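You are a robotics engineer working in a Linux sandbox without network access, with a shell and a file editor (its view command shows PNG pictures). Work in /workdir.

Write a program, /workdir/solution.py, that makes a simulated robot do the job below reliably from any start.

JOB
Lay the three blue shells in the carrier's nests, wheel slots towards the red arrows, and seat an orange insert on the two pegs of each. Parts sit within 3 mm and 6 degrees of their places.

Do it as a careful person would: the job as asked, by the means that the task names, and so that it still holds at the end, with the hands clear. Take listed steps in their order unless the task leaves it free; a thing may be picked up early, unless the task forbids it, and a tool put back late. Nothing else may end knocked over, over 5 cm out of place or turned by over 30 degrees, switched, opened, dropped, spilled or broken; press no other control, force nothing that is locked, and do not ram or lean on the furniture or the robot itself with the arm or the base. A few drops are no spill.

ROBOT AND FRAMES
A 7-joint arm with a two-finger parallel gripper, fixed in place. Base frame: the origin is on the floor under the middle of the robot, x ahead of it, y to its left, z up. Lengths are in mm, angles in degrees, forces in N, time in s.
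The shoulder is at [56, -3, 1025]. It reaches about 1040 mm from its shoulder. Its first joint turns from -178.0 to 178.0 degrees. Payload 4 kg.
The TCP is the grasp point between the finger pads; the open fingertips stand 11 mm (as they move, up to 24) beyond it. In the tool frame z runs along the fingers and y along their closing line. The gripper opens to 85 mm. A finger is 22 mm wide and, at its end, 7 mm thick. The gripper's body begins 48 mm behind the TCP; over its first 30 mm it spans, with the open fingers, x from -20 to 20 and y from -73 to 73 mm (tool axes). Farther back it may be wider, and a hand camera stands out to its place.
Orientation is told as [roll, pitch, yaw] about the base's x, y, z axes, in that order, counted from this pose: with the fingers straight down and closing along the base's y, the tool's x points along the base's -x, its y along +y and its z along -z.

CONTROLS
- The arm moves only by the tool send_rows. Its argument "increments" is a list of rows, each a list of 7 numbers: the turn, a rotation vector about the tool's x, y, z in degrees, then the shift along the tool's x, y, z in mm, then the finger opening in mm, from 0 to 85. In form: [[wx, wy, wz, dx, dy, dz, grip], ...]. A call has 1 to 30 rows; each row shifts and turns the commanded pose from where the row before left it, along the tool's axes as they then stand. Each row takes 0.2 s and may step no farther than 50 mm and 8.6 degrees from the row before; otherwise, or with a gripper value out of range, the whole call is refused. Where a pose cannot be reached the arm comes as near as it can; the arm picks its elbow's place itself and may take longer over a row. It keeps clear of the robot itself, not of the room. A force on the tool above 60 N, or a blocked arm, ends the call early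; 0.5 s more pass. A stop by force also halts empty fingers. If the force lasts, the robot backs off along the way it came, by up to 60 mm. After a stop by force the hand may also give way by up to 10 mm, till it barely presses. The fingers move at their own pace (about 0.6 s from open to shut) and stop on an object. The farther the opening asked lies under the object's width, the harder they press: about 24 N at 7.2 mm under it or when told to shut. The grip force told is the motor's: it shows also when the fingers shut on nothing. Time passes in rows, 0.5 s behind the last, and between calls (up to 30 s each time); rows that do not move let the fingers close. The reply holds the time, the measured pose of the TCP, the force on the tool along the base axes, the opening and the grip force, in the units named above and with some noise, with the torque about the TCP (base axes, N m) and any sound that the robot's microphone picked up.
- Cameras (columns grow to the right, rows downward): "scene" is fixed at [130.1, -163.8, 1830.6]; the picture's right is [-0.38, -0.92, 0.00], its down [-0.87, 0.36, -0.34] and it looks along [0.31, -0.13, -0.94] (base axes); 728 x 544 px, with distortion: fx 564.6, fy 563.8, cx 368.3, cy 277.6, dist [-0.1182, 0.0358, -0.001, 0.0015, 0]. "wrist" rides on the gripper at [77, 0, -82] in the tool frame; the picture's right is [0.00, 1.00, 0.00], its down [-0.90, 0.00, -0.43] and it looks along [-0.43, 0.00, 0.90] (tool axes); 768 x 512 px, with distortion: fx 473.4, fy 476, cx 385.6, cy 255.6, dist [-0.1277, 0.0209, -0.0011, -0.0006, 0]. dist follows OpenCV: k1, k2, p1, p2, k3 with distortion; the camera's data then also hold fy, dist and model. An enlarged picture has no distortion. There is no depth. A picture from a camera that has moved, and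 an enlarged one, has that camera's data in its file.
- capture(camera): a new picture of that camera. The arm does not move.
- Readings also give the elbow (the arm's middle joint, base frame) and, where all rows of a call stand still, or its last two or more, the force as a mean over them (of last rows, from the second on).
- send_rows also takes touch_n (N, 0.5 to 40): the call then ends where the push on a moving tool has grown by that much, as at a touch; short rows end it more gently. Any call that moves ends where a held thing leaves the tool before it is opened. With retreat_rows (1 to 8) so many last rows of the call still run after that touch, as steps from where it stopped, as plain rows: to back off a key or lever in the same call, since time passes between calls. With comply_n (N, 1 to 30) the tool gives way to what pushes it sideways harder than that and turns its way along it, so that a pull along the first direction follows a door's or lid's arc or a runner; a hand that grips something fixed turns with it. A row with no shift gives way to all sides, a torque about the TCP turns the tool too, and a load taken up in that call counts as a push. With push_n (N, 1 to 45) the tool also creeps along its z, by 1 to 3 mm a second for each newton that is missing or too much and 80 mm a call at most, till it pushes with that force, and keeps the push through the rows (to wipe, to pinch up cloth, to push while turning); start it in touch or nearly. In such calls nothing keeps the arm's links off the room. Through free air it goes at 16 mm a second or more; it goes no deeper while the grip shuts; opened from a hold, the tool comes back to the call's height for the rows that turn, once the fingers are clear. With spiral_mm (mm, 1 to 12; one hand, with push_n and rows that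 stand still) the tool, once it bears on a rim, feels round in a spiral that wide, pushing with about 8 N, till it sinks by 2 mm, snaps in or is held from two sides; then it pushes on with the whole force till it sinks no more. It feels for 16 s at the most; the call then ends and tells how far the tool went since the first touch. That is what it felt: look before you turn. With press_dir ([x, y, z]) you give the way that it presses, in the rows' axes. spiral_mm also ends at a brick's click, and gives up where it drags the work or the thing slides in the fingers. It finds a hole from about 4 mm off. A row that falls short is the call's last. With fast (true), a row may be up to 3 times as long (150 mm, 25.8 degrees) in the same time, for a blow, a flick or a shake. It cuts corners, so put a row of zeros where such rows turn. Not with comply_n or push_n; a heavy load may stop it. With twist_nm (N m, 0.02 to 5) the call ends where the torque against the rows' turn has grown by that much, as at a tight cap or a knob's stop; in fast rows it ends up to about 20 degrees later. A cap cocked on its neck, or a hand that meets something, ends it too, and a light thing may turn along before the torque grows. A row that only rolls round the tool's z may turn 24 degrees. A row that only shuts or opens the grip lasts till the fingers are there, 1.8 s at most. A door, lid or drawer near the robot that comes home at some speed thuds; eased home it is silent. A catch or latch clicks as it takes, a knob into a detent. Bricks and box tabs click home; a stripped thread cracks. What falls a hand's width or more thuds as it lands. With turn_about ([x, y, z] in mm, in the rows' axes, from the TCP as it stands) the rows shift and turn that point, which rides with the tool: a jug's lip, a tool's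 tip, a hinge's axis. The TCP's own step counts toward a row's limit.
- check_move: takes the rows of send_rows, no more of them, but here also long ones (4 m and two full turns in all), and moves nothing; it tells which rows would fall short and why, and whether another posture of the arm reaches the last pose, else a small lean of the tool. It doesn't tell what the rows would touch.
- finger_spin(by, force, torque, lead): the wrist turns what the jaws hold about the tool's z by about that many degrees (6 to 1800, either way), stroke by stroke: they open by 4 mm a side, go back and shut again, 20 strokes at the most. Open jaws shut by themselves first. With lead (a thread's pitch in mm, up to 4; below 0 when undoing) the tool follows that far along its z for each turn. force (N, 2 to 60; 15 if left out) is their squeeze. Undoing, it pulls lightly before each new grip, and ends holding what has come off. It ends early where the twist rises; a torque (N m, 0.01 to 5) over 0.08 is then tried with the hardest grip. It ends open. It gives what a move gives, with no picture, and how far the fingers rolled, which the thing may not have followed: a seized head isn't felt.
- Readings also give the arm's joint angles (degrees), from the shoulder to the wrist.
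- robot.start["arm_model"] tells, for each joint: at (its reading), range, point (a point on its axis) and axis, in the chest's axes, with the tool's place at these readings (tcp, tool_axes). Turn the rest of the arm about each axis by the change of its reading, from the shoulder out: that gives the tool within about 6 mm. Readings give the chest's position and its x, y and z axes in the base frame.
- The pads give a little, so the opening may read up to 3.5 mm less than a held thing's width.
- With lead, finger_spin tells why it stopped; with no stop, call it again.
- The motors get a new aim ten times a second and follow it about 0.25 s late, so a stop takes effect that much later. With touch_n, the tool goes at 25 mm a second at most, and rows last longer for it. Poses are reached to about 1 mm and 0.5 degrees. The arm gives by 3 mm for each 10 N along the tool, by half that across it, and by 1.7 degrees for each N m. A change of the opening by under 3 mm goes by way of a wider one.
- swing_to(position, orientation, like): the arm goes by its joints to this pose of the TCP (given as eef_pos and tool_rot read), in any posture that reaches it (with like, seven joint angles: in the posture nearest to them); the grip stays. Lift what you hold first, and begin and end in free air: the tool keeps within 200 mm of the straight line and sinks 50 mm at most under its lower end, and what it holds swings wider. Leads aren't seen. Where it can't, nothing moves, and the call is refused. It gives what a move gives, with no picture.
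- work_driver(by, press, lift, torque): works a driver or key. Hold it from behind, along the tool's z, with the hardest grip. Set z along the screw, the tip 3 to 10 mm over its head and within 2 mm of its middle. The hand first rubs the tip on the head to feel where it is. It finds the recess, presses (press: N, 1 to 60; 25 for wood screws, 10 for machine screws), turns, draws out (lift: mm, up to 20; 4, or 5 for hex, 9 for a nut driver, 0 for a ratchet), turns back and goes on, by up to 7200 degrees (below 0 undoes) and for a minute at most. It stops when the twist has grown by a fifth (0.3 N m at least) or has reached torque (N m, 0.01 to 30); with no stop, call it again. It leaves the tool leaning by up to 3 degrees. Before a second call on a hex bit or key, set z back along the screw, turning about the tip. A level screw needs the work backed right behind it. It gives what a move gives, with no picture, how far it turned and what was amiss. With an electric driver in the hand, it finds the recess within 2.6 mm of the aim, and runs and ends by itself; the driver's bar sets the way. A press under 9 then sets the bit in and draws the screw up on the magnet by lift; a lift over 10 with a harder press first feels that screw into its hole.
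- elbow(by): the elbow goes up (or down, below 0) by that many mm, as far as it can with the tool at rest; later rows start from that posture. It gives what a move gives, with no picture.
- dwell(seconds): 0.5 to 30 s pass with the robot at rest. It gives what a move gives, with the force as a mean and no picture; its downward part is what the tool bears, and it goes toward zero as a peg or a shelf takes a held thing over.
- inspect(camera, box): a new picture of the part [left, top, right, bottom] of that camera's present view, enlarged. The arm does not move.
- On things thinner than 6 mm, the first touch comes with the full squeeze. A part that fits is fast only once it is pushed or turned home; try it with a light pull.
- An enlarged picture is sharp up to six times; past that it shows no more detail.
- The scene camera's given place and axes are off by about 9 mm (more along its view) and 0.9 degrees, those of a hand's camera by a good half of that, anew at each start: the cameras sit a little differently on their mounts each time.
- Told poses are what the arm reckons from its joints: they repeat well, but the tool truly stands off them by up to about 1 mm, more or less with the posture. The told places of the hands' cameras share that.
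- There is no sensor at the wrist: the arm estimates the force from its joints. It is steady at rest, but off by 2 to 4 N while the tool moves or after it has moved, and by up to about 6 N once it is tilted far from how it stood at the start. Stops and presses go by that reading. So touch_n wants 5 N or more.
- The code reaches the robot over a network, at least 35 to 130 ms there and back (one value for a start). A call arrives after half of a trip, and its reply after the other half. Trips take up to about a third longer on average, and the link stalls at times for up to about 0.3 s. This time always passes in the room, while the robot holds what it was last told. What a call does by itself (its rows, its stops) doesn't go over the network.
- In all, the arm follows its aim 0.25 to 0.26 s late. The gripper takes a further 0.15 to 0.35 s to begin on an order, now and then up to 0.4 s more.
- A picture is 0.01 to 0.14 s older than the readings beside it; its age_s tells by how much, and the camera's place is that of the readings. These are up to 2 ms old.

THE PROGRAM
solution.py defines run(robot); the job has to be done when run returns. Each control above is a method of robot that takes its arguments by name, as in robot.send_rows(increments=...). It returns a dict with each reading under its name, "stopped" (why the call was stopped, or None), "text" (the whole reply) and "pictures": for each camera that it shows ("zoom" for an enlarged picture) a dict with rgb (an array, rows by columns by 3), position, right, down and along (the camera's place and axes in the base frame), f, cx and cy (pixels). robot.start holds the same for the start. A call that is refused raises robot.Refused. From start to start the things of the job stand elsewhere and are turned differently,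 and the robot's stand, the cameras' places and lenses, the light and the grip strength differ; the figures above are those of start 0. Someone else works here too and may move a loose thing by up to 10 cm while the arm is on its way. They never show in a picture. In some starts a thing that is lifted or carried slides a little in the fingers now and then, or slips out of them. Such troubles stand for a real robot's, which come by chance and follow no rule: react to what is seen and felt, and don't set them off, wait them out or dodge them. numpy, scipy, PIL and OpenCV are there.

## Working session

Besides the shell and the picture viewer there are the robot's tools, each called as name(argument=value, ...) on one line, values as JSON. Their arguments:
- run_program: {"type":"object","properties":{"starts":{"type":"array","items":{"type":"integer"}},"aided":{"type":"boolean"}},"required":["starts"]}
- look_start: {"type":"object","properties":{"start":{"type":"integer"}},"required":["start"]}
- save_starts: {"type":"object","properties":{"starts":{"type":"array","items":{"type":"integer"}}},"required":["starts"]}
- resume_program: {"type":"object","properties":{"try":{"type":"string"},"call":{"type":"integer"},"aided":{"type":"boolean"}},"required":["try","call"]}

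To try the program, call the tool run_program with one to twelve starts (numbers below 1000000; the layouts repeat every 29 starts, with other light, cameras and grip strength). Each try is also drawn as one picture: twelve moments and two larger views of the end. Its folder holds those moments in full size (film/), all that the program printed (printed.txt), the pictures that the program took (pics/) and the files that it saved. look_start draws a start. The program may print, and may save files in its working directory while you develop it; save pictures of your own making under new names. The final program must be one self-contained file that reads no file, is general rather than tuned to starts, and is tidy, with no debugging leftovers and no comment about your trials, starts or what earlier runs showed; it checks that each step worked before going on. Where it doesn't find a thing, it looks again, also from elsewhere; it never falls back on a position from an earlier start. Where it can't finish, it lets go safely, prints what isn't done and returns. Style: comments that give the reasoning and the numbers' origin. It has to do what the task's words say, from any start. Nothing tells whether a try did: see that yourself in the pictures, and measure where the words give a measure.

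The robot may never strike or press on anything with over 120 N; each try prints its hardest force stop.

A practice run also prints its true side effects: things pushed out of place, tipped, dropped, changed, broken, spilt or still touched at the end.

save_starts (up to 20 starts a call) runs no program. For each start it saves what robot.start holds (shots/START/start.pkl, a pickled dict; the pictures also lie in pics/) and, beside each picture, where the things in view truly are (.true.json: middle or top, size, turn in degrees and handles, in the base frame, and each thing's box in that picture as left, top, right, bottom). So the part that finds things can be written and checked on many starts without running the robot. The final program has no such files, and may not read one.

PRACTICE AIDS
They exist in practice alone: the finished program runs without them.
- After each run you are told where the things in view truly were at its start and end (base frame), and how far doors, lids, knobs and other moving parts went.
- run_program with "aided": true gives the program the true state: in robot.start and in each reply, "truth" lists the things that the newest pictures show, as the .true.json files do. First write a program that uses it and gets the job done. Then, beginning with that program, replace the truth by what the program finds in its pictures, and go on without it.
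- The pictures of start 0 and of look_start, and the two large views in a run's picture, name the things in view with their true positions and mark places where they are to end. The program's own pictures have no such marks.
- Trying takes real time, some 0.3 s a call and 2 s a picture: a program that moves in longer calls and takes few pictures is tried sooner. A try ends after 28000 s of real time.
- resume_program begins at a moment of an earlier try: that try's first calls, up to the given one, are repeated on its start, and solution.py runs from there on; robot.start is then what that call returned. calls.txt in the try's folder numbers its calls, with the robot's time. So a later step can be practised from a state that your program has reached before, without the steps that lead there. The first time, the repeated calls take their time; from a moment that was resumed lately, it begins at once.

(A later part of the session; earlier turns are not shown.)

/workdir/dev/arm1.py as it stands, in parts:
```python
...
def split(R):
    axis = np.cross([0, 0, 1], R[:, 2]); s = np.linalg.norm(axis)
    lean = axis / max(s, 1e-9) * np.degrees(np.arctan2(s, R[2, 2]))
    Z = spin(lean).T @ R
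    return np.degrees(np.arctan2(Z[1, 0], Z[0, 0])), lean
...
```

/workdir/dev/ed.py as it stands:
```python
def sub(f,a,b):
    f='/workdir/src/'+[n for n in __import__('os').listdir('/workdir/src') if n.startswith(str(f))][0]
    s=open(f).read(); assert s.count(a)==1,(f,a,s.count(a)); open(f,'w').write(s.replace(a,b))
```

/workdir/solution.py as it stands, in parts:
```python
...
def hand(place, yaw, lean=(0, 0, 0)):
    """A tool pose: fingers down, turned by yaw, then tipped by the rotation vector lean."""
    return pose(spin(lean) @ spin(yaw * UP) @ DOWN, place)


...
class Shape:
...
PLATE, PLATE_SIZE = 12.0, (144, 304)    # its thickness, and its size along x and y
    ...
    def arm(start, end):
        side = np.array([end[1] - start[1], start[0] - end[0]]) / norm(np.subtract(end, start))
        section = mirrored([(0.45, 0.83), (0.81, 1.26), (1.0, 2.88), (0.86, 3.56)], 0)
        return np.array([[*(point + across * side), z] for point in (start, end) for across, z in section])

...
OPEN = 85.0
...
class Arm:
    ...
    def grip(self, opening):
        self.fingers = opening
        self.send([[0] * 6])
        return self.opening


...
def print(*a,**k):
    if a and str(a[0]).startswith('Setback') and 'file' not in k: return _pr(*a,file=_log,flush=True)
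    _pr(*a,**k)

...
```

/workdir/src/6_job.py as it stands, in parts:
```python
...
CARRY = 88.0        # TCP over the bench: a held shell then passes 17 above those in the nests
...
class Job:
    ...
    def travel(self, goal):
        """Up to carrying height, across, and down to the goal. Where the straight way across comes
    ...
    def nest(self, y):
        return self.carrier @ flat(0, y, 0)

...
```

```bash
cd /workdir/dev; python3 - <<'E'
from ed import sub
sub(6,'''        self.travel(self.nest(y) @ hand([-25, 0, CARRY - PLATE], 180))
        shell = self.measure''','''        self.travel(self.nest(y) @ hand([-25, 0, CARRY - PLATE], 180))
        self.arm.grip(OPEN)             # shut, the fingers hide half of the shell's outline
        shell = self.measure''')
sub(6,'''it lies; if not, lay it on the open mat, by a grip that has room and has not failed on it yet."""''','''it lies; if not, lay it on the open mat, by the roomiest grip that has not failed on it yet."""''')
E
cd ..; ./build.sh final; awk 'length>108{print FILENAME": "FNR": "length}' solution.py; python3 -m pyflakes solution.py 2>&1 | head; python3 - <<'E'
import re,ast
s=open('/workdir/solution.py').read()
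t=ast.parse(s)
names=set()
for n in ast.walk(t):
    if isinstance(n,(ast.FunctionDef,ast.ClassDef)): names.add(n.name)
for n in t.body:
    if isinstance(n,ast.Assign):
        for x in ast.walk(n.targets[0]):
            if isinstance(x,ast.Name): names.add(x.id)
print([n for n in names if len(re.findall(r'\b'+n+r'\b',s))<2])
print(len(s.split('\n')), re.findall(r'.*(?:print\(|open\(|truth|start \d|trial|debug).*',s))
E
sed -n 262,281p src/6_job.py; cat src/2_vision.py
```

```text
python3.13: No module named pyflakes
['run']
1325 ['            print(f"Setback: {trouble}")', '        print("Done: three shells lie in the nests, each with an insert seated on its pegs.")', '        print(f"Not done: {len(NESTS) - len(job.shells)} of the shells are not known to lie in a nest, "']
            corners = apply(guess, SHELL.corners)
            pixels = whole.pixels(corners)
            if choose(guess[:3, 3]) and np.all((pixels > 0) & (pixels < whole.rgb.shape[1::-1])):
                shell = fit_shell(self.zoom(corners, 20), guess)
                if shell is not None:
                    return shell, [other for other in guesses if other is not guess]
        return None

    def next_shell(self):
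        """The shell to take next, others that may cover a nest, and an overview. One that lies astray
        on the carrier comes first, and no other is brought until the open nests are seen to be bare."""
        for y in CARRIER_VIEWS:
            view = self.overview(y)
            close = self.zoom(apply(self.carrier, ring(mirrored([(-120, 200), (110, 200)]), 0)), 0)
            found = self.loose_shell(close, view, lambda place: self.on_carrier(place, SHELL_LENGTH / 2))
            if found is not None:
                return *found, view
            if all(ring_seen(close, [self.nest(y)]) > 0.75 for y in NESTS if y not in self.shells):
                break
        else:
# ------------------------------------------------------------------------------------ pictures

def excess(rgb, a, b):
    """How much channel a exceeds channel b, as a ratio, so that shadows hardly change it.
    The 30 grey levels below the line keep the grain of dark places from counting as colour."""
    return (rgb[..., a] - rgb[..., b]) / (rgb[..., a] + rgb[..., b] + 30)


def dark(rgb):
    return -rgb.mean(-1) / 255


def shell_tone(rgb):
    """A difference, not a ratio: with a ratio the blurred edge of a light shell spreads outward."""
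    return rgb @ np.float32([-0.5, -0.5, 1]) / 255


def blue(rgb):
    return excess(rgb, 2, 1)


def orange(rgb):
    return excess(rgb, 0, 1)


def warm(rgb):
    return excess(rgb, 0, 2)


# Each limit lies about half way between the thing's own colour and its nearest neighbour's.
def is_shell(rgb):
    """Shells read blue 0.06 to 0.09 and warm about -0.17, where white reads zero. In glare a
    shell's blue and green are both cut off, and only its red still tells."""
    tinted = (blue(rgb) > 0.025) & (blue(rgb) < 0.2) & (warm(rgb) < -0.08)
    return tinted | (rgb[..., 2] > 248) & (warm(rgb) < -0.05)


def is_arrow(rgb):
    """Arrows read orange about 0.45 and, unlike inserts, hold as much blue as green."""
    return (orange(rgb) > 0.25) & (blue(rgb) > -0.15)


def is_mat(rgb):
    """Only the bench's mat has more green than both red and blue."""
    return (orange(rgb) < -0.06) & (blue(rgb) < -0.015)


class View:
    """A picture of the hand camera, in true colours, with the poses of the tool and of the camera."""

    def __init__(self, picture, tool, mount, gains):
        self.rgb = np.minimum(picture["rgb"] * gains, 255).astype(np.float32)
        self.tool, self.camera = tool, tool @ mount
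        self.focal = np.array([picture["f"], picture.get("fy", picture["f"])])
        self.centre = np.array([picture["cx"], picture["cy"]])
        self.dist = np.array(picture.get("dist", np.zeros(5)), float)
        self.layers = {}

    def project(self, points):
        """Pixels of points given in the camera's frame."""
        x, y = (points[:, :2] / np.maximum(points[:, 2:], 1.0)).T
        k1, k2, p1, p2, k3 = self.dist
        r = np.minimum(x * x + y * y, 2.0)      # the lens model only holds within the picture
        scale = 1 + r * (k1 + r * (k2 + r * k3))
        return np.c_[x * scale + 2 * p1 * x * y + p2 * (r + 2 * x * x),
                     y * scale + p1 * (r + 2 * y * y) + 2 * p2 * x * y] * self.focal + self.centre

    def pixels(self, points):
        return self.project(apply(inv(self.camera), points))

    def rays(self, pixels):
        """Lines of sight through these pixels, as directions in the base frame."""
        ideal = cv2.undistortPoints(((np.array(pixels, float) - self.centre) / self.focal)[:, None],
                                    np.eye(3), self.dist)[:, 0]
        return np.c_[ideal, np.ones(len(ideal))] @ self.camera[:3, :3].T

    def on_level(self, pixels, z):
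        rays, eye = self.rays(pixels), self.camera[:3, 3]
        return eye + rays * (z - eye[2]) / np.minimum(rays[:, 2:], -1e-3)

    def sample(self, image, points):
        """The values of an image at a grid (rows x columns x 3) of points; zero outside it."""
        pixels = self.pixels(points.reshape(-1, 3)).reshape(*points.shape[:2], 2)
        return cv2.remap(image.astype(np.float32), pixels.astype(np.float32), None, cv2.INTER_LINEAR)

    def layer(self, tone):
        if tone not in self.layers:
            self.layers[tone] = cv2.GaussianBlur(tone(self.rgb), (0, 0), 0.8)
        return self.layers[tone]

    def mask(self, test):
        return test(cv2.GaussianBlur(self.rgb, (0, 0), 0.8)).astype(np.uint8)


def depth_in(hull, points):
    """How far points lie inside a convex polygon; below zero outside it."""
    edges = np.roll(hull, -1, 0) - hull
    inward = np.c_[-edges[:, 1], edges[:, 0]] / (norm(edges, axis=1)[:, None] + 1e-12)
    return (points @ inward.T - np.sum(hull * inward, 1)).min(1)


class Shape:
    """A thing as convex solids, less holes. A hole is one or more rings that one looks through.
    The tone is at least `least` on the thing, and falls by `sharp` or more over two pixels of its
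    edge. Step is the spacing of outline points, and spread is by how many pixels blur may seem to
    fatten or thin the thing."""

    def __init__(self, tone, step, solids, holes=(), least=-np.inf, sharp=-np.inf, spread=1e-3):
        self.tone, self.step, self.least, self.sharp, self.spread = tone, step, least, sharp, spread
        self.parts = [(-1, solid) for solid in solids]
        self.parts += [(k, ring) for k, hole in enumerate(holes) for ring in hole]
        self.corners = np.vstack([corners for _, corners in self.parts])

    def outline(self, T):
        """Points of the silhouette at pose T in the camera's frame, and the edges they lie on."""
        hulls, points, edges, owner = [], [], [], []
        for k, (hole, corners) in enumerate(self.parts):
            seen = apply(T, corners)
            seen = seen[:, :2] / seen[:, 2:]
            order = cv2.convexHull(seen.astype(np.float32), returnPoints=False).ravel()
            hulls.append(seen[order])
            loop = corners[order if hole < 0 else order[::-1]]
            sides = np.roll(loop, -1, 0) - loop
            counts = np.maximum(1, np.round(norm(sides, axis=1) / self.step)).astype(int)
            side = np.repeat(np.arange(len(loop)), counts)
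            along = np.concatenate([(np.arange(n) + 0.5) / n for n in counts])
            points.append(loop[side] + sides[side] * along[:, None])
            edges.append(sides[side])
            owner.append(np.full(len(side), k))
        points, edges, owner = np.vstack(points), np.vstack(edges), np.concatenate(owner)
        seen = apply(T, points)
        group = np.array([hole for hole, _ in self.parts])[owner]
        keep = np.ones(len(points), bool)
        for k, (hole, _) in enumerate(self.parts):
            others = (group == hole) & (owner != k)
            depth = depth_in(hulls[k], seen[others, :2] / seen[others, 2:]) * seen[others, 2]
            keep[others] &= depth < -0.2 if hole < 0 else depth > 0.05
        return points[keep], edges[keep]


def match(view, shape, T, reach):
    """Look across the outline, up to reach mm each way, for the steepest fall of the shape's tone.
    Gives the outline's points, the pixels found, the normals in the picture and weights."""
    points, edges = shape.outline(T)
    pixels = view.project(apply(T, points))
    inside = np.all((pixels > 3) & (pixels < np.array(view.rgb.shape[1::-1]) - 4), axis=1)
    if inside.sum() < 10:
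        return None
    points, edges, pixels = points[inside], edges[inside], pixels[inside]
    along = view.project(apply(T, points + 0.01 * edges)) - pixels
    along /= norm(along, axis=1)[:, None] + 1e-12
    normals = np.c_[along[:, 1], -along[:, 0]]
    span = int(np.clip(np.ceil(reach * view.focal[0] / np.median(apply(T, points)[:, 2])), 3, 60))
    steps = np.arange(-span - 1, span + 2)
    lines = pixels[:, None] + steps[None, :, None] * normals[:, None]
    profile = sum(cv2.remap(view.layer(shape.tone), (lines + k * along[:, None]).astype(np.float32),
                            None, cv2.INTER_LINEAR, borderMode=cv2.BORDER_REPLICATE)
                  for k in (-1, 0, 1)) / 3
    fall = profile[:, :-2] - profile[:, 2:]
    best = np.argmax(fall * np.exp(-0.5 * (steps[1:-1] / span) ** 2), 1)    # near edges first
    peak = np.clip(best, 1, 2 * span - 1)
    a, b, c = (fall[np.arange(len(peak)), peak + k] for k in (-1, 0, 1))
    offset = peak - span + np.clip(0.5 * (a - c) / np.minimum(a - 2 * b + c, -1e-6), -1, 1)
    weights = np.clip(b / (abs(np.percentile(b, 70)) + 1e-6), 0, 1) ** 2 * (best == peak)
    weights *= (profile[np.arange(len(peak)), peak - 1] > shape.least) & (b > shape.sharp)
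    return points, pixels + offset[:, None] * normals, normals, weights


def solve(sightings, doubt, reaches):
    """Gauss-Newton fit of unknowns x, each zero within its doubt, with one round for each reach.
    A sighting is (view, shape, place), where place(x) is the shape's pose in the camera's frame.
    Gives x and, for each sighting, the share of the outline that lies on an edge in the picture."""
    doubt = np.array(doubt, float)
    x, free = np.zeros(len(doubt)), np.flatnonzero(doubt)
    for reach in reaches:
        normal, gradient, hits = np.diag(doubt[free] ** -2), x[free] / doubt[free] ** 2, []
        for view, shape, place in sightings:
            found = match(view, shape, place(x), reach)
            if found is None:
                hits.append(0.0)
                continue
            points, pixels, normals, weights = found
            misses = np.array([np.sum((view.project(apply(place(x + d), points)) - pixels) * normals, 1)
                               for d in [0, *1e-3 * np.eye(len(x))[free]]])
            miss, slopes = misses[0], (misses[1:] - misses[0]) / 1e-3
            per_mm = view.focal[0] / np.median(apply(place(x), points)[:, 2])
            # What all edges miss by alike is the blur's doing, as far as the shape allows for that.
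            miss -= weights @ miss / (weights.sum() + shape.spread ** -2)
            hits.append(np.mean((abs(miss) < max(1.0, 0.3 * per_mm)) & (weights > 0.1)))
            # Edges far off belong to something else, a finger or a glint, and count for little.
            weights = weights / (1 + (miss / max(0.5, reach * per_mm / 3)) ** 2) ** 2
            slopes -= (slopes @ weights)[:, None] / (weights.sum() + shape.spread ** -2)
            normal += (slopes * weights) @ slopes.T
            gradient = gradient + slopes @ (weights * miss)
        x[free] -= np.linalg.solve(normal, gradient)
    return x, hits


def narrowing(first, last):
    """Reaches that shrink by a quarter each round, and three more rounds to settle."""
    return [*np.geomspace(first, last, int(np.log(first / last) / np.log(4 / 3)) + 1), last, last, last]


def locate(views, shapes, guess, doubt, reach):
    """The pose near the guess that fits these views best, and the share of the outline found.
    The doubt is that of shifts along and turns about the thing's own axes."""
    sightings = [(view, shape, lambda x, T=inv(view.camera) @ guess: T @ nudge(x))
                 for view in views for shape in shapes]
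    x, hits = solve(sightings, doubt, narrowing(reach, shapes[0].step / 2))
    return guess @ nudge(x), float(np.mean(hits))
```

run_program(starts=[2000,2001,2002,2003,2004,2005,2006,2007,2008,2009])

```text
start 2000: the program ran to its end; ended at 272 s after 199 calls; force stops 0; side effects: none; picture: runs/036_start2000/film.png
truly, at the start (base frame, mm): blue mouse shell middle [106.0, -438.0, 774.0], turned 67.0 degrees; orange button insert middle [494.0, -126.0, 780.0], turned -133.0 degrees; blue mouse shell middle [179.0, -648.0, 774.0], turned 176.0 degrees; orange button insert middle [537.0, -170.0, 780.0], turned -138.0 degrees; blue mouse shell middle [-5.0, -602.0, 774.0], turned 10.0 degrees; orange button insert middle [581.0, -214.0, 780.0], turned -134.0 degrees; leaflet middle [514.0, -443.0, 902.0], turned -135.0 degrees; shell carrier middle [375.0, -339.0, 769.0], turned -135.0 degrees
truly, at the end (base frame, mm): blue mouse shell middle [446.0, -268.0, 786.0], turned -45.0 degrees; orange button insert middle [446.0, -268.0, 776.0], turned -45.0 degrees; blue mouse shell middle [375.0, -338.0, 786.0], turned -45.0 degrees; orange button insert middle [375.0, -339.0, 776.0], turned -45.0 degrees; blue mouse shell middle [305.0, -409.0, 786.0], turned -45.0 degrees; orange button insert middle [305.0, -409.0, 776.0], turned -46.0 degrees; leaflet middle [514.0, -443.0, 902.0], turned -135.0 degrees; shell carrier middle [375.0, -339.0, 769.0], turned -135.0 degrees
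Done: three shells lie in the nests, each with an insert seated on its pegs.

start 2001: the program ran to its end; ended at 386 s after 276 calls; force stops 0; side effects: none; picture: runs/036_start2001/film.png
truly, at the start (base frame, mm): blue mouse shell middle [452.0, -296.0, 774.0], turned -7.0 degrees; orange button insert middle [438.0, 156.0, 780.0], turned -82.0 degrees; blue mouse shell middle [476.0, -425.0, 774.0], turned 9.0 degrees; orange button insert middle [499.0, 150.0, 779.0], turned -97.0 degrees; blue mouse shell middle [458.0, -622.0, 774.0], turned 96.0 degrees; orange button insert middle [562.0, 160.0, 780.0], turned -89.0 degrees; shell carrier middle [505.0, -75.0, 769.0], turned -90.0 degrees
truly, at the end (base frame, mm): blue mouse shell middle [505.0, 26.0, 786.0], turned 0.0 degrees; orange button insert middle [505.0, 26.0, 776.0], turned 0.0 degrees; blue mouse shell middle [505.0, -74.0, 786.0], turned 0.0 degrees; orange button insert middle [505.0, -74.0, 776.0], turned 0.0 degrees; blue mouse shell middle [505.0, -174.0, 786.0], turned 0.0 degrees; orange button insert middle [505.0, -174.0, 776.0], turned 0.0 degrees; leaflet middle [677.0, -50.0, 902.0], turned -90.0 degrees; shell carrier middle [505.0, -75.0, 769.0], turned -90.0 degrees
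Setback: the arm was stopped: stopped in row 11: the held thing left the tool; the commanded pose is now the measured one
Done: three shells lie in the nests, each with an insert seated on its pegs.

start 2002: the program ran to its end; ended at 310 s after 216 calls; force stops 0; side effects: none; picture: runs/036_start2002/film.png
truly, at the start (base frame, mm): blue mouse shell middle [463.0, -374.0, 774.0], turned -1.0 degrees; orange button insert middle [438.0, 110.0, 780.0], turned -88.0 degrees; blue mouse shell middle [518.0, -475.0, 774.0], turned 178.0 degrees; orange button insert middle [500.0, 110.0, 780.0], turned -93.0 degrees; blue mouse shell middle [563.0, -619.0, 774.0], turned -52.0 degrees; orange button insert middle [562.0, 110.0, 780.0], turned -89.0 degrees
truly, at the end (base frame, mm): blue mouse shell middle [504.0, -24.0, 786.0], turned 0.0 degrees; orange button insert middle [504.0, -24.0, 776.0], turned 0.0 degrees; blue mouse shell middle [504.0, -124.0, 786.0], turned 1.0 degrees; orange button insert middle [504.0, -125.0, 776.0], turned 1.0 degrees; blue mouse shell middle [505.0, -224.0, 786.0], turned 0.0 degrees; orange button insert middle [505.0, -224.0, 776.0], turned 1.0 degrees; leaflet middle [677.0, -100.0, 902.0], turned -90.0 degrees; shell carrier middle [505.0, -125.0, 769.0], turned -90.0 degrees
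Done: three shells lie in the nests, each with an insert seated on its pegs.

start 2003: the program ran to its end; ended at 266 s after 192 calls; force stops 0; side effects: none; picture: runs/036_start2003/film.png
truly, at the start (base frame, mm): blue mouse shell middle [184.0, -465.0, 774.0], turned -54.0 degrees; orange button insert middle [494.0, -126.0, 780.0], turned -133.0 degrees; blue mouse shell middle [111.0, -546.0, 774.0], turned -43.0 degrees; orange button insert middle [537.0, -170.0, 780.0], turned -138.0 degrees; blue mouse shell middle [5.0, -669.0, 774.0], turned 128.0 degrees; orange button insert middle [581.0, -214.0, 780.0], turned -134.0 degrees; shell carrier middle [375.0, -339.0, 769.0], turned -135.0 degrees; leaflet middle [514.0, -443.0, 902.0], turned -135.0 degrees
truly, at the end (base frame, mm): blue mouse shell middle [446.0, -268.0, 786.0], turned -46.0 degrees; orange button insert middle [446.0, -268.0, 776.0], turned -45.0 degrees; blue mouse shell middle [375.0, -339.0, 786.0], turned -45.0 degrees; orange button insert middle [375.0, -338.0, 776.0], turned -45.0 degrees; blue mouse shell middle [304.0, -409.0, 786.0], turned -45.0 degrees; orange button insert middle [304.0, -409.0, 776.0], turned -44.0 degrees; leaflet middle [514.0, -443.0, 902.0], turned -135.0 degrees; shell carrier middle [375.0, -339.0, 769.0], turned -135.0 degrees
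Done: three shells lie in the nests, each with an insert seated on its pegs.

start 2004: the program ran to its end; ended at 414 s after 278 calls; force stops 0; side effects: none; picture: runs/036_start2004/film.png
truly, at the start (base frame, mm): blue mouse shell middle [464.0, -366.0, 774.0], turned -170.0 degrees; orange button insert middle [438.0, 110.0, 780.0], turned -88.0 degrees; blue mouse shell middle [567.0, -495.0, 774.0], turned -25.0 degrees; orange button insert middle [489.0, 100.0, 779.0], turned -97.0 degrees; blue mouse shell middle [544.0, -665.0, 774.0], turned 138.0 degrees; orange button insert middle [562.0, 110.0, 780.0], turned -89.0 degrees; leaflet middle [677.0, -100.0, 902.0], turned -90.0 degrees; shell carrier middle [505.0, -125.0, 769.0], turned -90.0 degrees; mouse shell middle [898.0, -108.0, 808.0], turned 105.0 degrees
truly, at the end (base frame, mm): blue mouse shell middle [504.0, -24.0, 786.0], turned 0.0 degrees; orange button insert middle [504.0, -24.0, 776.0], turned 0.0 degrees; blue mouse shell middle [504.0, -124.0, 786.0], turned 0.0 degrees; orange button insert middle [504.0, -124.0, 776.0], turned 0.0 degrees; blue mouse shell middle [505.0, -225.0, 786.0], turned 0.0 degrees; orange button insert middle [505.0, -226.0, 776.0], turned 0.0 degrees; leaflet middle [677.0, -100.0, 902.0], turned -90.0 degrees; shell carrier middle [505.0, -125.0, 769.0], turned -90.0 degrees
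Setback: the shell is not where it was
Setback: the arm was stopped: stopped in row 5: the held thing left the tool; the commanded pose is now the measured one
Done: three shells lie in the nests, each with an insert seated on its pegs.

start 2005: the program ran to its end; ended at 426 s after 303 calls; force stops 0; side effects: none; picture: runs/036_start2005/film.png
truly, at the start (base frame, mm): blue mouse shell middle [543.0, -599.0, 774.0], turned 106.0 degrees; orange button insert middle [388.0, 160.0, 780.0], turned -88.0 degrees; blue mouse shell middle [477.0, -416.0, 774.0], turned -174.0 degrees; orange button insert middle [432.0, 150.0, 777.0], turned -88.0 degrees; blue mouse shell middle [366.0, -584.0, 774.0], turned 135.0 degrees; orange button insert middle [512.0, 160.0, 780.0], turned -89.0 degrees; leaflet middle [627.0, -50.0, 902.0], turned -90.0 degrees; shell carrier middle [455.0, -75.0, 769.0], turned -90.0 degrees; scorched mouse shell middle [630.0, 250.0, 774.0], turned 62.0 degrees
truly, at the end (base frame, mm): blue mouse shell middle [455.0, -174.0, 786.0], turned 0.0 degrees; orange button insert middle [454.0, 26.0, 776.0], turned 0.0 degrees; blue mouse shell middle [454.0, 26.0, 786.0], turned 0.0 degrees; orange button insert middle [454.0, -74.0, 776.0], turned 0.0 degrees; blue mouse shell middle [455.0, -74.0, 786.0], turned 0.0 degrees; orange button insert middle [455.0, -174.0, 776.0], turned 0.0 degrees; leaflet middle [627.0, -50.0, 902.0], turned -90.0 degrees; shell carrier middle [455.0, -75.0, 769.0], turned -90.0 degrees
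Setback: the arm was stopped: stopped in row 9: the held thing left the tool; the commanded pose is now the measured one
Done: three shells lie in the nests, each with an insert seated on its pegs.

start 2006: the program ran to its end; ended at 347 s after 234 calls; force stops 0; side effects: none; picture: runs/036_start2006/film.png
truly, at the start (base frame, mm): blue mouse shell middle [433.0, -305.0, 774.0], turned 2.0 degrees; orange button insert middle [388.0, 160.0, 780.0], turned -88.0 degrees; blue mouse shell middle [420.0, -417.0, 774.0], turned -3.0 degrees; orange button insert middle [443.0, 149.0, 779.0], turned -102.0 degrees; blue mouse shell middle [416.0, -584.0, 774.0], turned 78.0 degrees; orange button insert middle [512.0, 160.0, 780.0], turned -89.0 degrees; shell carrier middle [455.0, -75.0, 769.0], turned -90.0 degrees
truly, at the end (base frame, mm): blue mouse shell middle [454.0, 26.0, 786.0], turned 0.0 degrees; orange button insert middle [454.0, 26.0, 776.0], turned 1.0 degrees; blue mouse shell middle [455.0, -74.0, 786.0], turned -1.0 degrees; orange button insert middle [455.0, -74.0, 776.0], turned -1.0 degrees; blue mouse shell middle [455.0, -175.0, 786.0], turned 0.0 degrees; orange button insert middle [455.0, -175.0, 776.0], turned 1.0 degrees; leaflet middle [627.0, -50.0, 902.0], turned -90.0 degrees; shell carrier middle [455.0, -75.0, 769.0], turned -90.0 degrees
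Setback: the shell is not where it was
Done: three shells lie in the nests, each with an insert seated on its pegs.

start 2007: the program ran to its end; ended at 273 s after 195 calls; force stops 0; side effects: none; picture: runs/036_start2007/film.png
truly, at the start (base frame, mm): blue mouse shell middle [377.0, -293.0, 774.0], turned 68.0 degrees; orange button insert middle [388.0, 210.0, 780.0], turned -88.0 degrees; blue mouse shell middle [509.0, -330.0, 774.0], turned -98.0 degrees; orange button insert middle [450.0, 210.0, 780.0], turned -93.0 degrees; blue mouse shell middle [408.0, -531.0, 774.0], turned 137.0 degrees; orange button insert middle [512.0, 210.0, 780.0], turned -89.0 degrees; leaflet middle [627.0, 0.0, 902.0], turned -90.0 degrees; shell carrier middle [455.0, -25.0, 769.0], turned -90.0 degrees
truly, at the end (base frame, mm): blue mouse shell middle [454.0, 76.0, 786.0], turned 0.0 degrees; orange button insert middle [454.0, 76.0, 776.0], turned 0.0 degrees; blue mouse shell middle [454.0, -24.0, 786.0], turned 0.0 degrees; orange button insert middle [455.0, -24.0, 776.0], turned 0.0 degrees; blue mouse shell middle [455.0, -124.0, 787.0], turned 0.0 degrees; orange button insert middle [455.0, -124.0, 776.0], turned 1.0 degrees; leaflet middle [627.0, 0.0, 902.0], turned -90.0 degrees; shell carrier middle [455.0, -25.0, 769.0], turned -90.0 degrees
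Done: three shells lie in the nests, each with an insert seated on its pegs.

start 2008: the program ran to its end; ended at 279 s after 203 calls; force stops 0; side effects: none; picture: runs/036_start2008/film.png
truly, at the start (base frame, mm): blue mouse shell middle [455.0, -303.0, 774.0], turned 1.0 degrees; orange button insert middle [388.0, 160.0, 780.0], turned -88.0 degrees; blue mouse shell middle [420.0, -403.0, 774.0], turned -2.0 degrees; orange button insert middle [450.0, 154.0, 780.0], turned -98.0 degrees; blue mouse shell middle [483.0, -554.0, 774.0], turned 15.0 degrees; orange button insert middle [512.0, 160.0, 780.0], turned -89.0 degrees; leaflet middle [627.0, -50.0, 902.0], turned -90.0 degrees; shell carrier middle [455.0, -75.0, 769.0], turned -90.0 degrees; scorched mouse shell middle [630.0, 250.0, 774.0], turned 62.0 degrees; new scroll wheel middle [456.0, 370.0, 781.0], turned -90.0 degrees
truly, at the end (base frame, mm): blue mouse shell middle [455.0, 26.0, 786.0], turned 0.0 degrees; orange button insert middle [455.0, 26.0, 776.0], turned 0.0 degrees; blue mouse shell middle [455.0, -74.0, 786.0], turned 0.0 degrees; orange button insert middle [455.0, -74.0, 776.0], turned 0.0 degrees; blue mouse shell middle [455.0, -174.0, 786.0], turned 0.0 degrees; orange button insert middle [455.0, -175.0, 776.0], turned 0.0 degrees; leaflet middle [627.0, -50.0, 902.0], turned -90.0 degrees; shell carrier middle [455.0, -75.0, 769.0], turned -90.0 degrees
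Done: three shells lie in the nests, each with an insert seated on its pegs.

start 2009: the program ran to its end; ended at 366 s after 258 calls; force stops 0; side effects: none; picture: runs/036_start2009/film.png
truly, at the start (base frame, mm): blue mouse shell middle [513.0, -322.0, 774.0], turned -13.0 degrees; orange button insert middle [488.0, 160.0, 780.0], turned -88.0 degrees; blue mouse shell middle [594.0, -463.0, 774.0], turned 35.0 degrees; orange button insert middle [552.0, 150.0, 780.0], turned -92.0 degrees; blue mouse shell middle [599.0, -637.0, 774.0], turned 72.0 degrees; orange button insert middle [612.0, 160.0, 780.0], turned -89.0 degrees
truly, at the end (base frame, mm): blue mouse shell middle [555.0, 26.0, 786.0], turned 0.0 degrees; orange button insert middle [555.0, 26.0, 776.0], turned 0.0 degrees; blue mouse shell middle [554.0, -74.0, 786.0], turned 0.0 degrees; orange button insert middle [554.0, -74.0, 776.0], turned 0.0 degrees; blue mouse shell middle [555.0, -175.0, 786.0], turned 0.0 degrees; orange button insert middle [555.0, -174.0, 776.0], turned 0.0 degrees; leaflet middle [727.0, -50.0, 902.0], turned -90.0 degrees; shell carrier middle [555.0, -75.0, 769.0], turned -90.0 degrees
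Done: three shells lie in the nests, each with an insert seated on its pegs.
```

```bash
cd /workdir; cat src/[1-6]*.py | cmp - solution.py && echo "solution.py is the clean build"; cp -r src dev/src_v7; cp solution.py dev/solution_v7.py; ls runs/036_start2005 runs/036_start2005/film; for s in 2001 2004 2005; do echo $s; grep -n -i -E "left the tool|thud|sound" runs/036_start$s/calls.txt | cut -c1-200 | head -4; done; head -3 runs/036_start2005/calls.txt | cut -c1-200
```

```text
solution.py is the clean build
runs/036_start2005:
calls.txt
film
film.png
pics
printed.txt
solution.py

runs/036_start2005/film:
00_0s.png
01_29s.png
02_52s.png
03_77s.png
04_106s.png
05_125s.png
06_158s.png
07_190s.png
08_238s.png
09_298s.png
10_351s.png
11_426s.png
2001
2004
2005
1 1.2 s send_rows
2 9.1 s swing_to
3 10.7 s send_rows
```

View /workdir/runs/036_start2005/film.png

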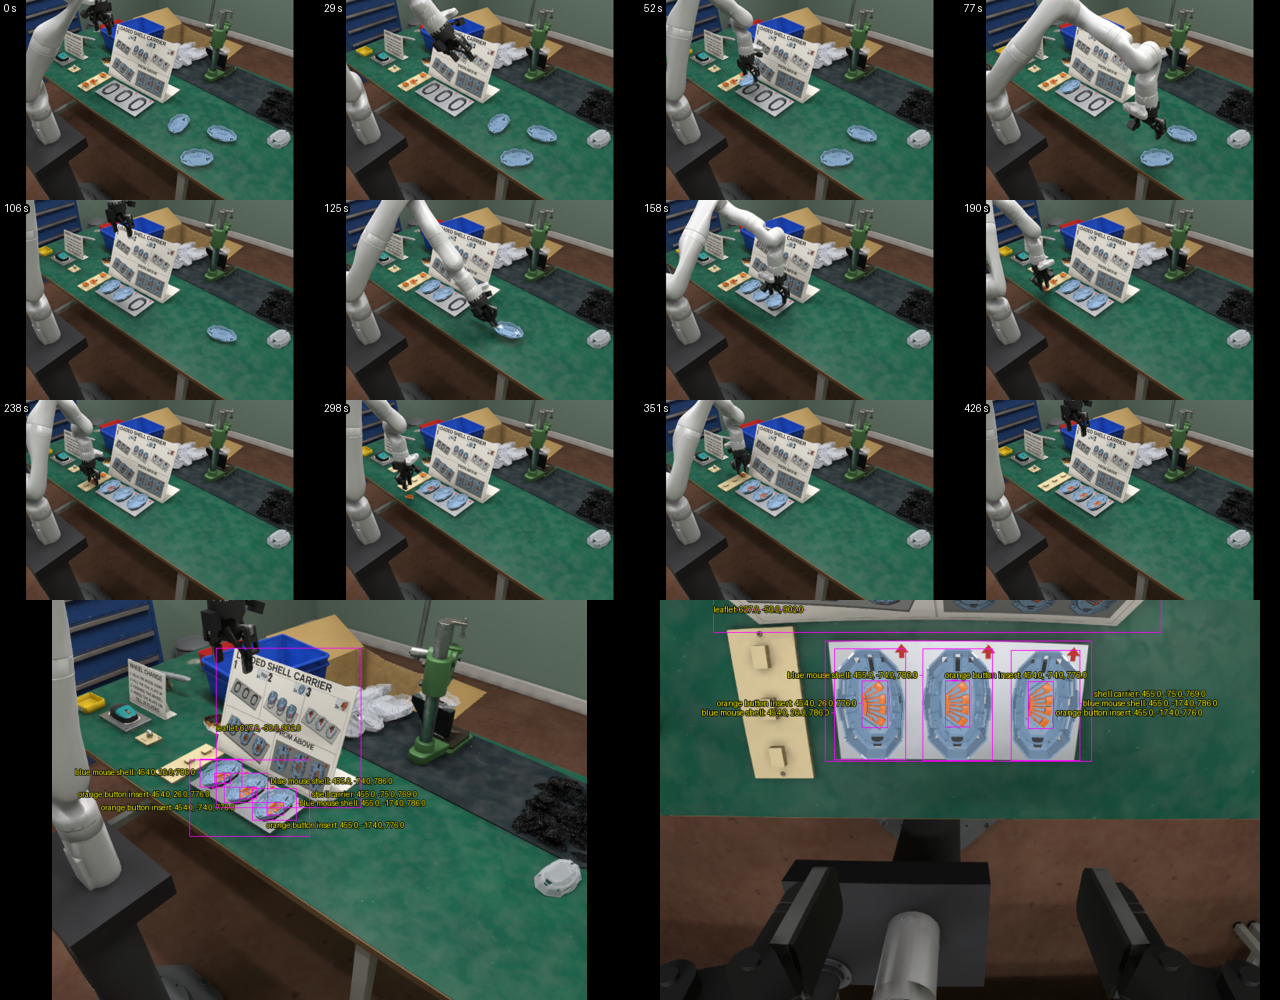

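run_program(starts=[2010,2011,2012,2013,2014,2015,2016,2017,2018])

```text
start 2010: the program ran to its end; ended at 373 s after 268 calls; force stops 0; side effects: none; picture: runs/037_start2010/film.png
truly, at the start (base frame, mm): blue mouse shell middle [441.0, -340.0, 774.0], turned -7.0 degrees; orange button insert middle [388.0, 110.0, 780.0], turned -88.0 degrees; blue mouse shell middle [486.0, -460.0, 774.0], turned 12.0 degrees; orange button insert middle [446.0, 96.0, 778.0], turned -92.0 degrees; blue mouse shell middle [415.0, -619.0, 774.0], turned 64.0 degrees; orange button insert middle [512.0, 117.0, 780.0], turned -90.0 degrees; shell carrier middle [455.0, -125.0, 769.0], turned -90.0 degrees; leaflet middle [627.0, -100.0, 902.0], turned -90.0 degrees
truly, at the end (base frame, mm): blue mouse shell middle [455.0, -24.0, 786.0], turned 0.0 degrees; orange button insert middle [455.0, -24.0, 776.0], turned 0.0 degrees; blue mouse shell middle [455.0, -124.0, 786.0], turned 0.0 degrees; orange button insert middle [455.0, -124.0, 776.0], turned 0.0 degrees; blue mouse shell middle [455.0, -224.0, 786.0], turned 0.0 degrees; orange button insert middle [455.0, -224.0, 776.0], turned 0.0 degrees; leaflet middle [627.0, -100.0, 902.0], turned -90.0 degrees; shell carrier middle [455.0, -125.0, 769.0], turned -90.0 degrees
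Setback: the arm was stopped: stopped in row 4: the held thing left the tool; the commanded pose is now the measured one
Done: three shells lie in the nests, each with an insert seated on its pegs.

start 2011: the program ran to its end; ended at 344 s after 240 calls; force stops 0; side effects: none; picture: runs/037_start2011/film.png
truly, at the start (base frame, mm): blue mouse shell middle [591.0, -391.0, 774.0], turned 83.0 degrees; orange button insert middle [488.0, 160.0, 780.0], turned -88.0 degrees; blue mouse shell middle [459.0, -488.0, 774.0], turned 97.0 degrees; orange button insert middle [563.0, 149.0, 779.0], turned -93.0 degrees; blue mouse shell middle [638.0, -567.0, 774.0], turned -104.0 degrees; orange button insert middle [612.0, 160.0, 780.0], turned -89.0 degrees; shell carrier middle [555.0, -75.0, 769.0], turned -90.0 degrees
truly, at the end (base frame, mm): blue mouse shell middle [555.0, 26.0, 786.0], turned 0.0 degrees; orange button insert middle [555.0, 26.0, 776.0], turned 0.0 degrees; blue mouse shell middle [555.0, -74.0, 786.0], turned 0.0 degrees; orange button insert middle [555.0, -74.0, 776.0], turned -1.0 degrees; blue mouse shell middle [555.0, -174.0, 786.0], turned 0.0 degrees; orange button insert middle [555.0, -174.0, 776.0], turned 1.0 degrees; leaflet middle [723.0, -64.0, 902.0], turned -90.0 degrees; shell carrier middle [555.0, -75.0, 769.0], turned -90.0 degrees
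Done: three shells lie in the nests, each with an insert seated on its pegs.

start 2012: the program ran to its end; ended at 422 s after 288 calls; force stops 0; side effects: none; picture: runs/037_start2012/film.png
truly, at the start (base frame, mm): blue mouse shell middle [380.0, -327.0, 774.0], turned -169.0 degrees; orange button insert middle [388.0, 210.0, 780.0], turned -88.0 degrees; blue mouse shell middle [532.0, -401.0, 774.0], turned 66.0 degrees; orange button insert middle [463.0, 198.0, 779.0], turned -94.0 degrees; blue mouse shell middle [458.0, -575.0, 774.0], turned 121.0 degrees; orange button insert middle [512.0, 210.0, 780.0], turned -89.0 degrees; leaflet middle [627.0, 0.0, 902.0], turned -90.0 degrees; shell carrier middle [455.0, -25.0, 769.0], turned -90.0 degrees
truly, at the end (base frame, mm): blue mouse shell middle [454.0, 76.0, 786.0], turned 0.0 degrees; orange button insert middle [455.0, 76.0, 776.0], turned 1.0 degrees; blue mouse shell middle [455.0, -24.0, 786.0], turned 0.0 degrees; orange button insert middle [455.0, -123.0, 776.0], turned 0.0 degrees; blue mouse shell middle [455.0, -124.0, 786.0], turned 0.0 degrees; orange button insert middle [455.0, -24.0, 776.0], turned 1.0 degrees; leaflet middle [627.0, 0.0, 902.0], turned -90.0 degrees; shell carrier middle [455.0, -25.0, 769.0], turned -90.0 degrees
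Setback: the arm was stopped: stopped in row 6: the held thing left the tool; the commanded pose is now the measured one
Setback: the arm was stopped: stopped in row 3: the held thing left the tool; the commanded pose is now the measured one
Setback: the fingers did not get down to the part
Done: three shells lie in the nests, each with an insert seated on its pegs.

start 2013: the program ran to its end; ended at 360 s after 253 calls; force stops 0; side effects: none; picture: runs/037_start2013/film.png
truly, at the start (base frame, mm): blue mouse shell middle [457.0, -421.0, 774.0], turned -10.0 degrees; orange button insert middle [438.0, 60.0, 780.0], turned -88.0 degrees; blue mouse shell middle [517.0, -540.0, 774.0], turned -7.0 degrees; orange button insert middle [500.0, 60.0, 780.0], turned -93.0 degrees; blue mouse shell middle [506.0, -702.0, 774.0], turned 13.0 degrees; orange button insert middle [562.0, 60.0, 780.0], turned -89.0 degrees
truly, at the end (base frame, mm): blue mouse shell middle [505.0, -74.0, 786.0], turned 0.0 degrees; orange button insert middle [505.0, -74.0, 776.0], turned 1.0 degrees; blue mouse shell middle [505.0, -174.0, 786.0], turned 0.0 degrees; orange button insert middle [505.0, -174.0, 776.0], turned -1.0 degrees; blue mouse shell middle [505.0, -275.0, 786.0], turned -1.0 degrees; orange button insert middle [505.0, -275.0, 776.0], turned -1.0 degrees; leaflet middle [677.0, -150.0, 902.0], turned -90.0 degrees; shell carrier middle [505.0, -175.0, 769.0], turned -90.0 degrees
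Setback: the shell is not where it was
Done: three shells lie in the nests, each with an insert seated on its pegs.

start 2014: the program ran to its end; ended at 348 s after 238 calls; force stops 0; side effects: none; picture: runs/037_start2014/film.png
truly, at the start (base frame, mm): blue mouse shell middle [256.0, -538.0, 774.0], turned -56.0 degrees; orange button insert middle [529.0, -161.0, 780.0], turned -133.0 degrees; blue mouse shell middle [155.0, -651.0, 774.0], turned -46.0 degrees; orange button insert middle [555.0, -205.0, 779.0], turned -139.0 degrees; blue mouse shell middle [88.0, -756.0, 774.0], turned -46.0 degrees; orange button insert middle [617.0, -249.0, 780.0], turned -134.0 degrees; shell carrier middle [410.0, -375.0, 769.0], turned -135.0 degrees; leaflet middle [549.0, -479.0, 902.0], turned -135.0 degrees
truly, at the end (base frame, mm): blue mouse shell middle [481.0, -303.0, 786.0], turned -45.0 degrees; orange button insert middle [481.0, -303.0, 776.0], turned -45.0 degrees; blue mouse shell middle [410.0, -374.0, 786.0], turned -45.0 degrees; orange button insert middle [410.0, -374.0, 776.0], turned -45.0 degrees; blue mouse shell middle [340.0, -445.0, 786.0], turned -45.0 degrees; orange button insert middle [340.0, -445.0, 776.0], turned -44.0 degrees; leaflet middle [549.0, -479.0, 902.0], turned -135.0 degrees; shell carrier middle [410.0, -375.0, 769.0], turned -135.0 degrees
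Done: three shells lie in the nests, each with an insert seated on its pegs.

start 2015: the program ran to its end; ended at 379 s after 253 calls; force stops 0; side effects: none; picture: runs/037_start2015/film.png
truly, at the start (base frame, mm): blue mouse shell middle [540.0, -317.0, 774.0], turned 17.0 degrees; orange button insert middle [488.0, 160.0, 780.0], turned -88.0 degrees; blue mouse shell middle [546.0, -452.0, 774.0], turned 170.0 degrees; orange button insert middle [565.0, 148.0, 778.0], turned -97.0 degrees; blue mouse shell middle [499.0, -599.0, 774.0], turned 143.0 degrees; orange button insert middle [612.0, 160.0, 780.0], turned -89.0 degrees; shell carrier middle [555.0, -75.0, 769.0], turned -90.0 degrees; leaflet middle [727.0, -50.0, 902.0], turned -90.0 degrees; new scroll wheel middle [556.0, 370.0, 781.0], turned -90.0 degrees
truly, at the end (base frame, mm): blue mouse shell middle [555.0, 26.0, 786.0], turned 0.0 degrees; orange button insert middle [555.0, 26.0, 776.0], turned 0.0 degrees; blue mouse shell middle [554.0, -74.0, 786.0], turned 0.0 degrees; orange button insert middle [555.0, -75.0, 776.0], turned 1.0 degrees; blue mouse shell middle [554.0, -175.0, 786.0], turned 0.0 degrees; orange button insert middle [554.0, -175.0, 776.0], turned 0.0 degrees; leaflet middle [727.0, -50.0, 902.0], turned -90.0 degrees; shell carrier middle [555.0, -75.0, 769.0], turned -90.0 degrees
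Setback: the shell is not where it was
Done: three shells lie in the nests, each with an insert seated on its pegs.

start 2016: the program ran to its end; ended at 260 s after 193 calls; force stops 0; side effects: none; picture: runs/037_start2016/film.png
truly, at the start (base frame, mm): blue mouse shell middle [436.0, 298.0, 774.0], turned 39.0 degrees; orange button insert middle [91.0, 600.0, 780.0], turned -43.0 degrees; blue mouse shell middle [600.0, 272.0, 774.0], turned 85.0 degrees; orange button insert middle [134.0, 643.0, 780.0], turned -48.0 degrees; blue mouse shell middle [720.0, 106.0, 774.0], turned 43.0 degrees; orange button insert middle [178.0, 687.0, 780.0], turned -44.0 degrees; shell carrier middle [304.0, 481.0, 769.0], turned -45.0 degrees; leaflet middle [408.0, 620.0, 902.0], turned -45.0 degrees
truly, at the end (base frame, mm): blue mouse shell middle [233.0, 551.0, 786.0], turned 45.0 degrees; orange button insert middle [233.0, 552.0, 776.0], turned 45.0 degrees; blue mouse shell middle [303.0, 481.0, 786.0], turned 45.0 degrees; orange button insert middle [303.0, 481.0, 776.0], turned 46.0 degrees; blue mouse shell middle [375.0, 410.0, 786.0], turned 45.0 degrees; orange button insert middle [374.0, 409.0, 776.0], turned 44.0 degrees; shell carrier middle [304.0, 481.0, 769.0], turned -45.0 degrees; leaflet middle [408.0, 620.0, 902.0], turned -45.0 degrees
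Done: three shells lie in the nests, each with an insert seated on its pegs.

start 2017: the program ran to its end; ended at 304 s after 227 calls; force stops 0; side effects: none; picture: runs/037_start2017/film.png
truly, at the start (base frame, mm): blue mouse shell middle [485.0, -305.0, 774.0], turned -4.0 degrees; orange button insert middle [488.0, 160.0, 780.0], turned -88.0 degrees; blue mouse shell middle [545.0, -418.0, 774.0], turned -2.0 degrees; orange button insert middle [550.0, 160.0, 780.0], turned -93.0 degrees; blue mouse shell middle [551.0, -608.0, 774.0], turned 34.0 degrees; orange button insert middle [612.0, 160.0, 780.0], turned -89.0 degrees; shell carrier middle [555.0, -75.0, 769.0], turned -90.0 degrees; leaflet middle [727.0, -50.0, 902.0], turned -90.0 degrees
truly, at the end (base frame, mm): blue mouse shell middle [555.0, 26.0, 786.0], turned 0.0 degrees; orange button insert middle [555.0, 26.0, 776.0], turned 0.0 degrees; blue mouse shell middle [555.0, -74.0, 786.0], turned 0.0 degrees; orange button insert middle [555.0, -74.0, 776.0], turned 0.0 degrees; blue mouse shell middle [555.0, -175.0, 786.0], turned -1.0 degrees; orange button insert middle [555.0, -175.0, 776.0], turned -1.0 degrees; leaflet middle [727.0, -50.0, 902.0], turned -90.0 degrees; shell carrier middle [555.0, -75.0, 769.0], turned -90.0 degrees
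Done: three shells lie in the nests, each with an insert seated on its pegs.

start 2018: the program ran to its end; ended at 333 s after 241 calls; force stops 0; side effects: none; picture: runs/037_start2018/film.png
truly, at the start (base frame, mm): blue mouse shell middle [443.0, -345.0, 774.0], turned -10.0 degrees; orange button insert middle [438.0, 110.0, 780.0], turned -88.0 degrees; blue mouse shell middle [484.0, -461.0, 774.0], turned -4.0 degrees; orange button insert middle [500.0, 110.0, 780.0], turned -93.0 degrees; blue mouse shell middle [441.0, -631.0, 774.0], turned 111.0 degrees; orange button insert middle [562.0, 110.0, 780.0], turned -89.0 degrees; shell carrier middle [505.0, -125.0, 769.0], turned -90.0 degrees; leaflet middle [677.0, -100.0, 902.0], turned -90.0 degrees
truly, at the end (base frame, mm): blue mouse shell middle [505.0, -25.0, 786.0], turned 0.0 degrees; orange button insert middle [505.0, -24.0, 776.0], turned -2.0 degrees; blue mouse shell middle [505.0, -125.0, 786.0], turned 0.0 degrees; orange button insert middle [505.0, -125.0, 776.0], turned 1.0 degrees; blue mouse shell middle [505.0, -224.0, 786.0], turned 0.0 degrees; orange button insert middle [505.0, -224.0, 776.0], turned 0.0 degrees; leaflet middle [677.0, -100.0, 902.0], turned -90.0 degrees; shell carrier middle [505.0, -125.0, 769.0], turned -90.0 degrees
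Setback: the shell is not where it was
Done: three shells lie in the nests, each with an insert seated on its pegs.
```

```bash
cd /workdir; ls runs/037_start2011/pics | wc -l; ls runs/037_start2011/pics | head -8; cat runs/037_start2011/pics/$(ls runs/037_start2011/pics | grep json | sed -n 3p) | tr -d ' \n' | cut -c1-700; echo; grep -n -E "capture|inspect|swing" runs/037_start2011/calls.txt | awk '{printf "%s@%s%s ",$1,$2,substr($4,1,1)}' | sed 's/[0-9]*://g'
```

```text
156
000_scene.json
000_scene.png
000_wrist.json
000_wrist.png
005_wrist.json
005_wrist.png
007_wrist.json
007_wrist.png
{"position":[344.4,-387.3,1213.9],"right":[-0.8048,-0.5935,0.005],"down":[-0.5922,0.8036,0.0608],"along":[-0.0401,0.0459,-0.9981],"f":473.4,"cx":385.6,"cy":255.6,"fy":476.0,"dist":[-0.1277,0.0209,-0.0011,-0.0006,0],"model":"radial","age_s":0.04}

2@8.4s 4@10.0c 6@12.3c 8@13.9c 10@18.1c 12@21.5c 14@24.9c 16@29.4c 17@29.5i 19@31.7c 20@32.0i 24@38.6i 31@50.1i 38@58.3i 39@58.4i 41@60.7c 42@60.8i 44@63.0c 45@63.3i 49@70.5i 55@81.1i 62@89.4i 63@89.5i 65@91.8c 66@91.9i 68@95.8s 69@95.9c 70@96.1i 74@101.2i 87@122.5c 88@122.5i 90@125.9s 91@126.0c 92@126.3i 96@134.5i 103@146.2i 111@155.7i 112@155.8i 114@158.7c 115@158.8i 118@166.8i 119@169.3c 129@184.3i 130@184.4i 132@186.1i 137@191.8i 142@197.4i 143@197.6i 145@199.8c 146@199.9i 149@208.1i 150@210.8c 154@219.6i 166@240.4c 167@240.5i 171@250.0i 172@252.5c 181@268.1i 182@268.2i 184@269.9i 189@275.6i 194@281.0i 195@281.1i 197@283.8c 198@283.9i 201@291.7i 202@294.3c 212@315.8i 213@315.9i 215@317.6i 220@323.2i 225@333.7i 226@333.8i 229@335.6i 230@335.8i 233@338.0i 234@338.1i 237@340.4i 238@340.5i 
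```

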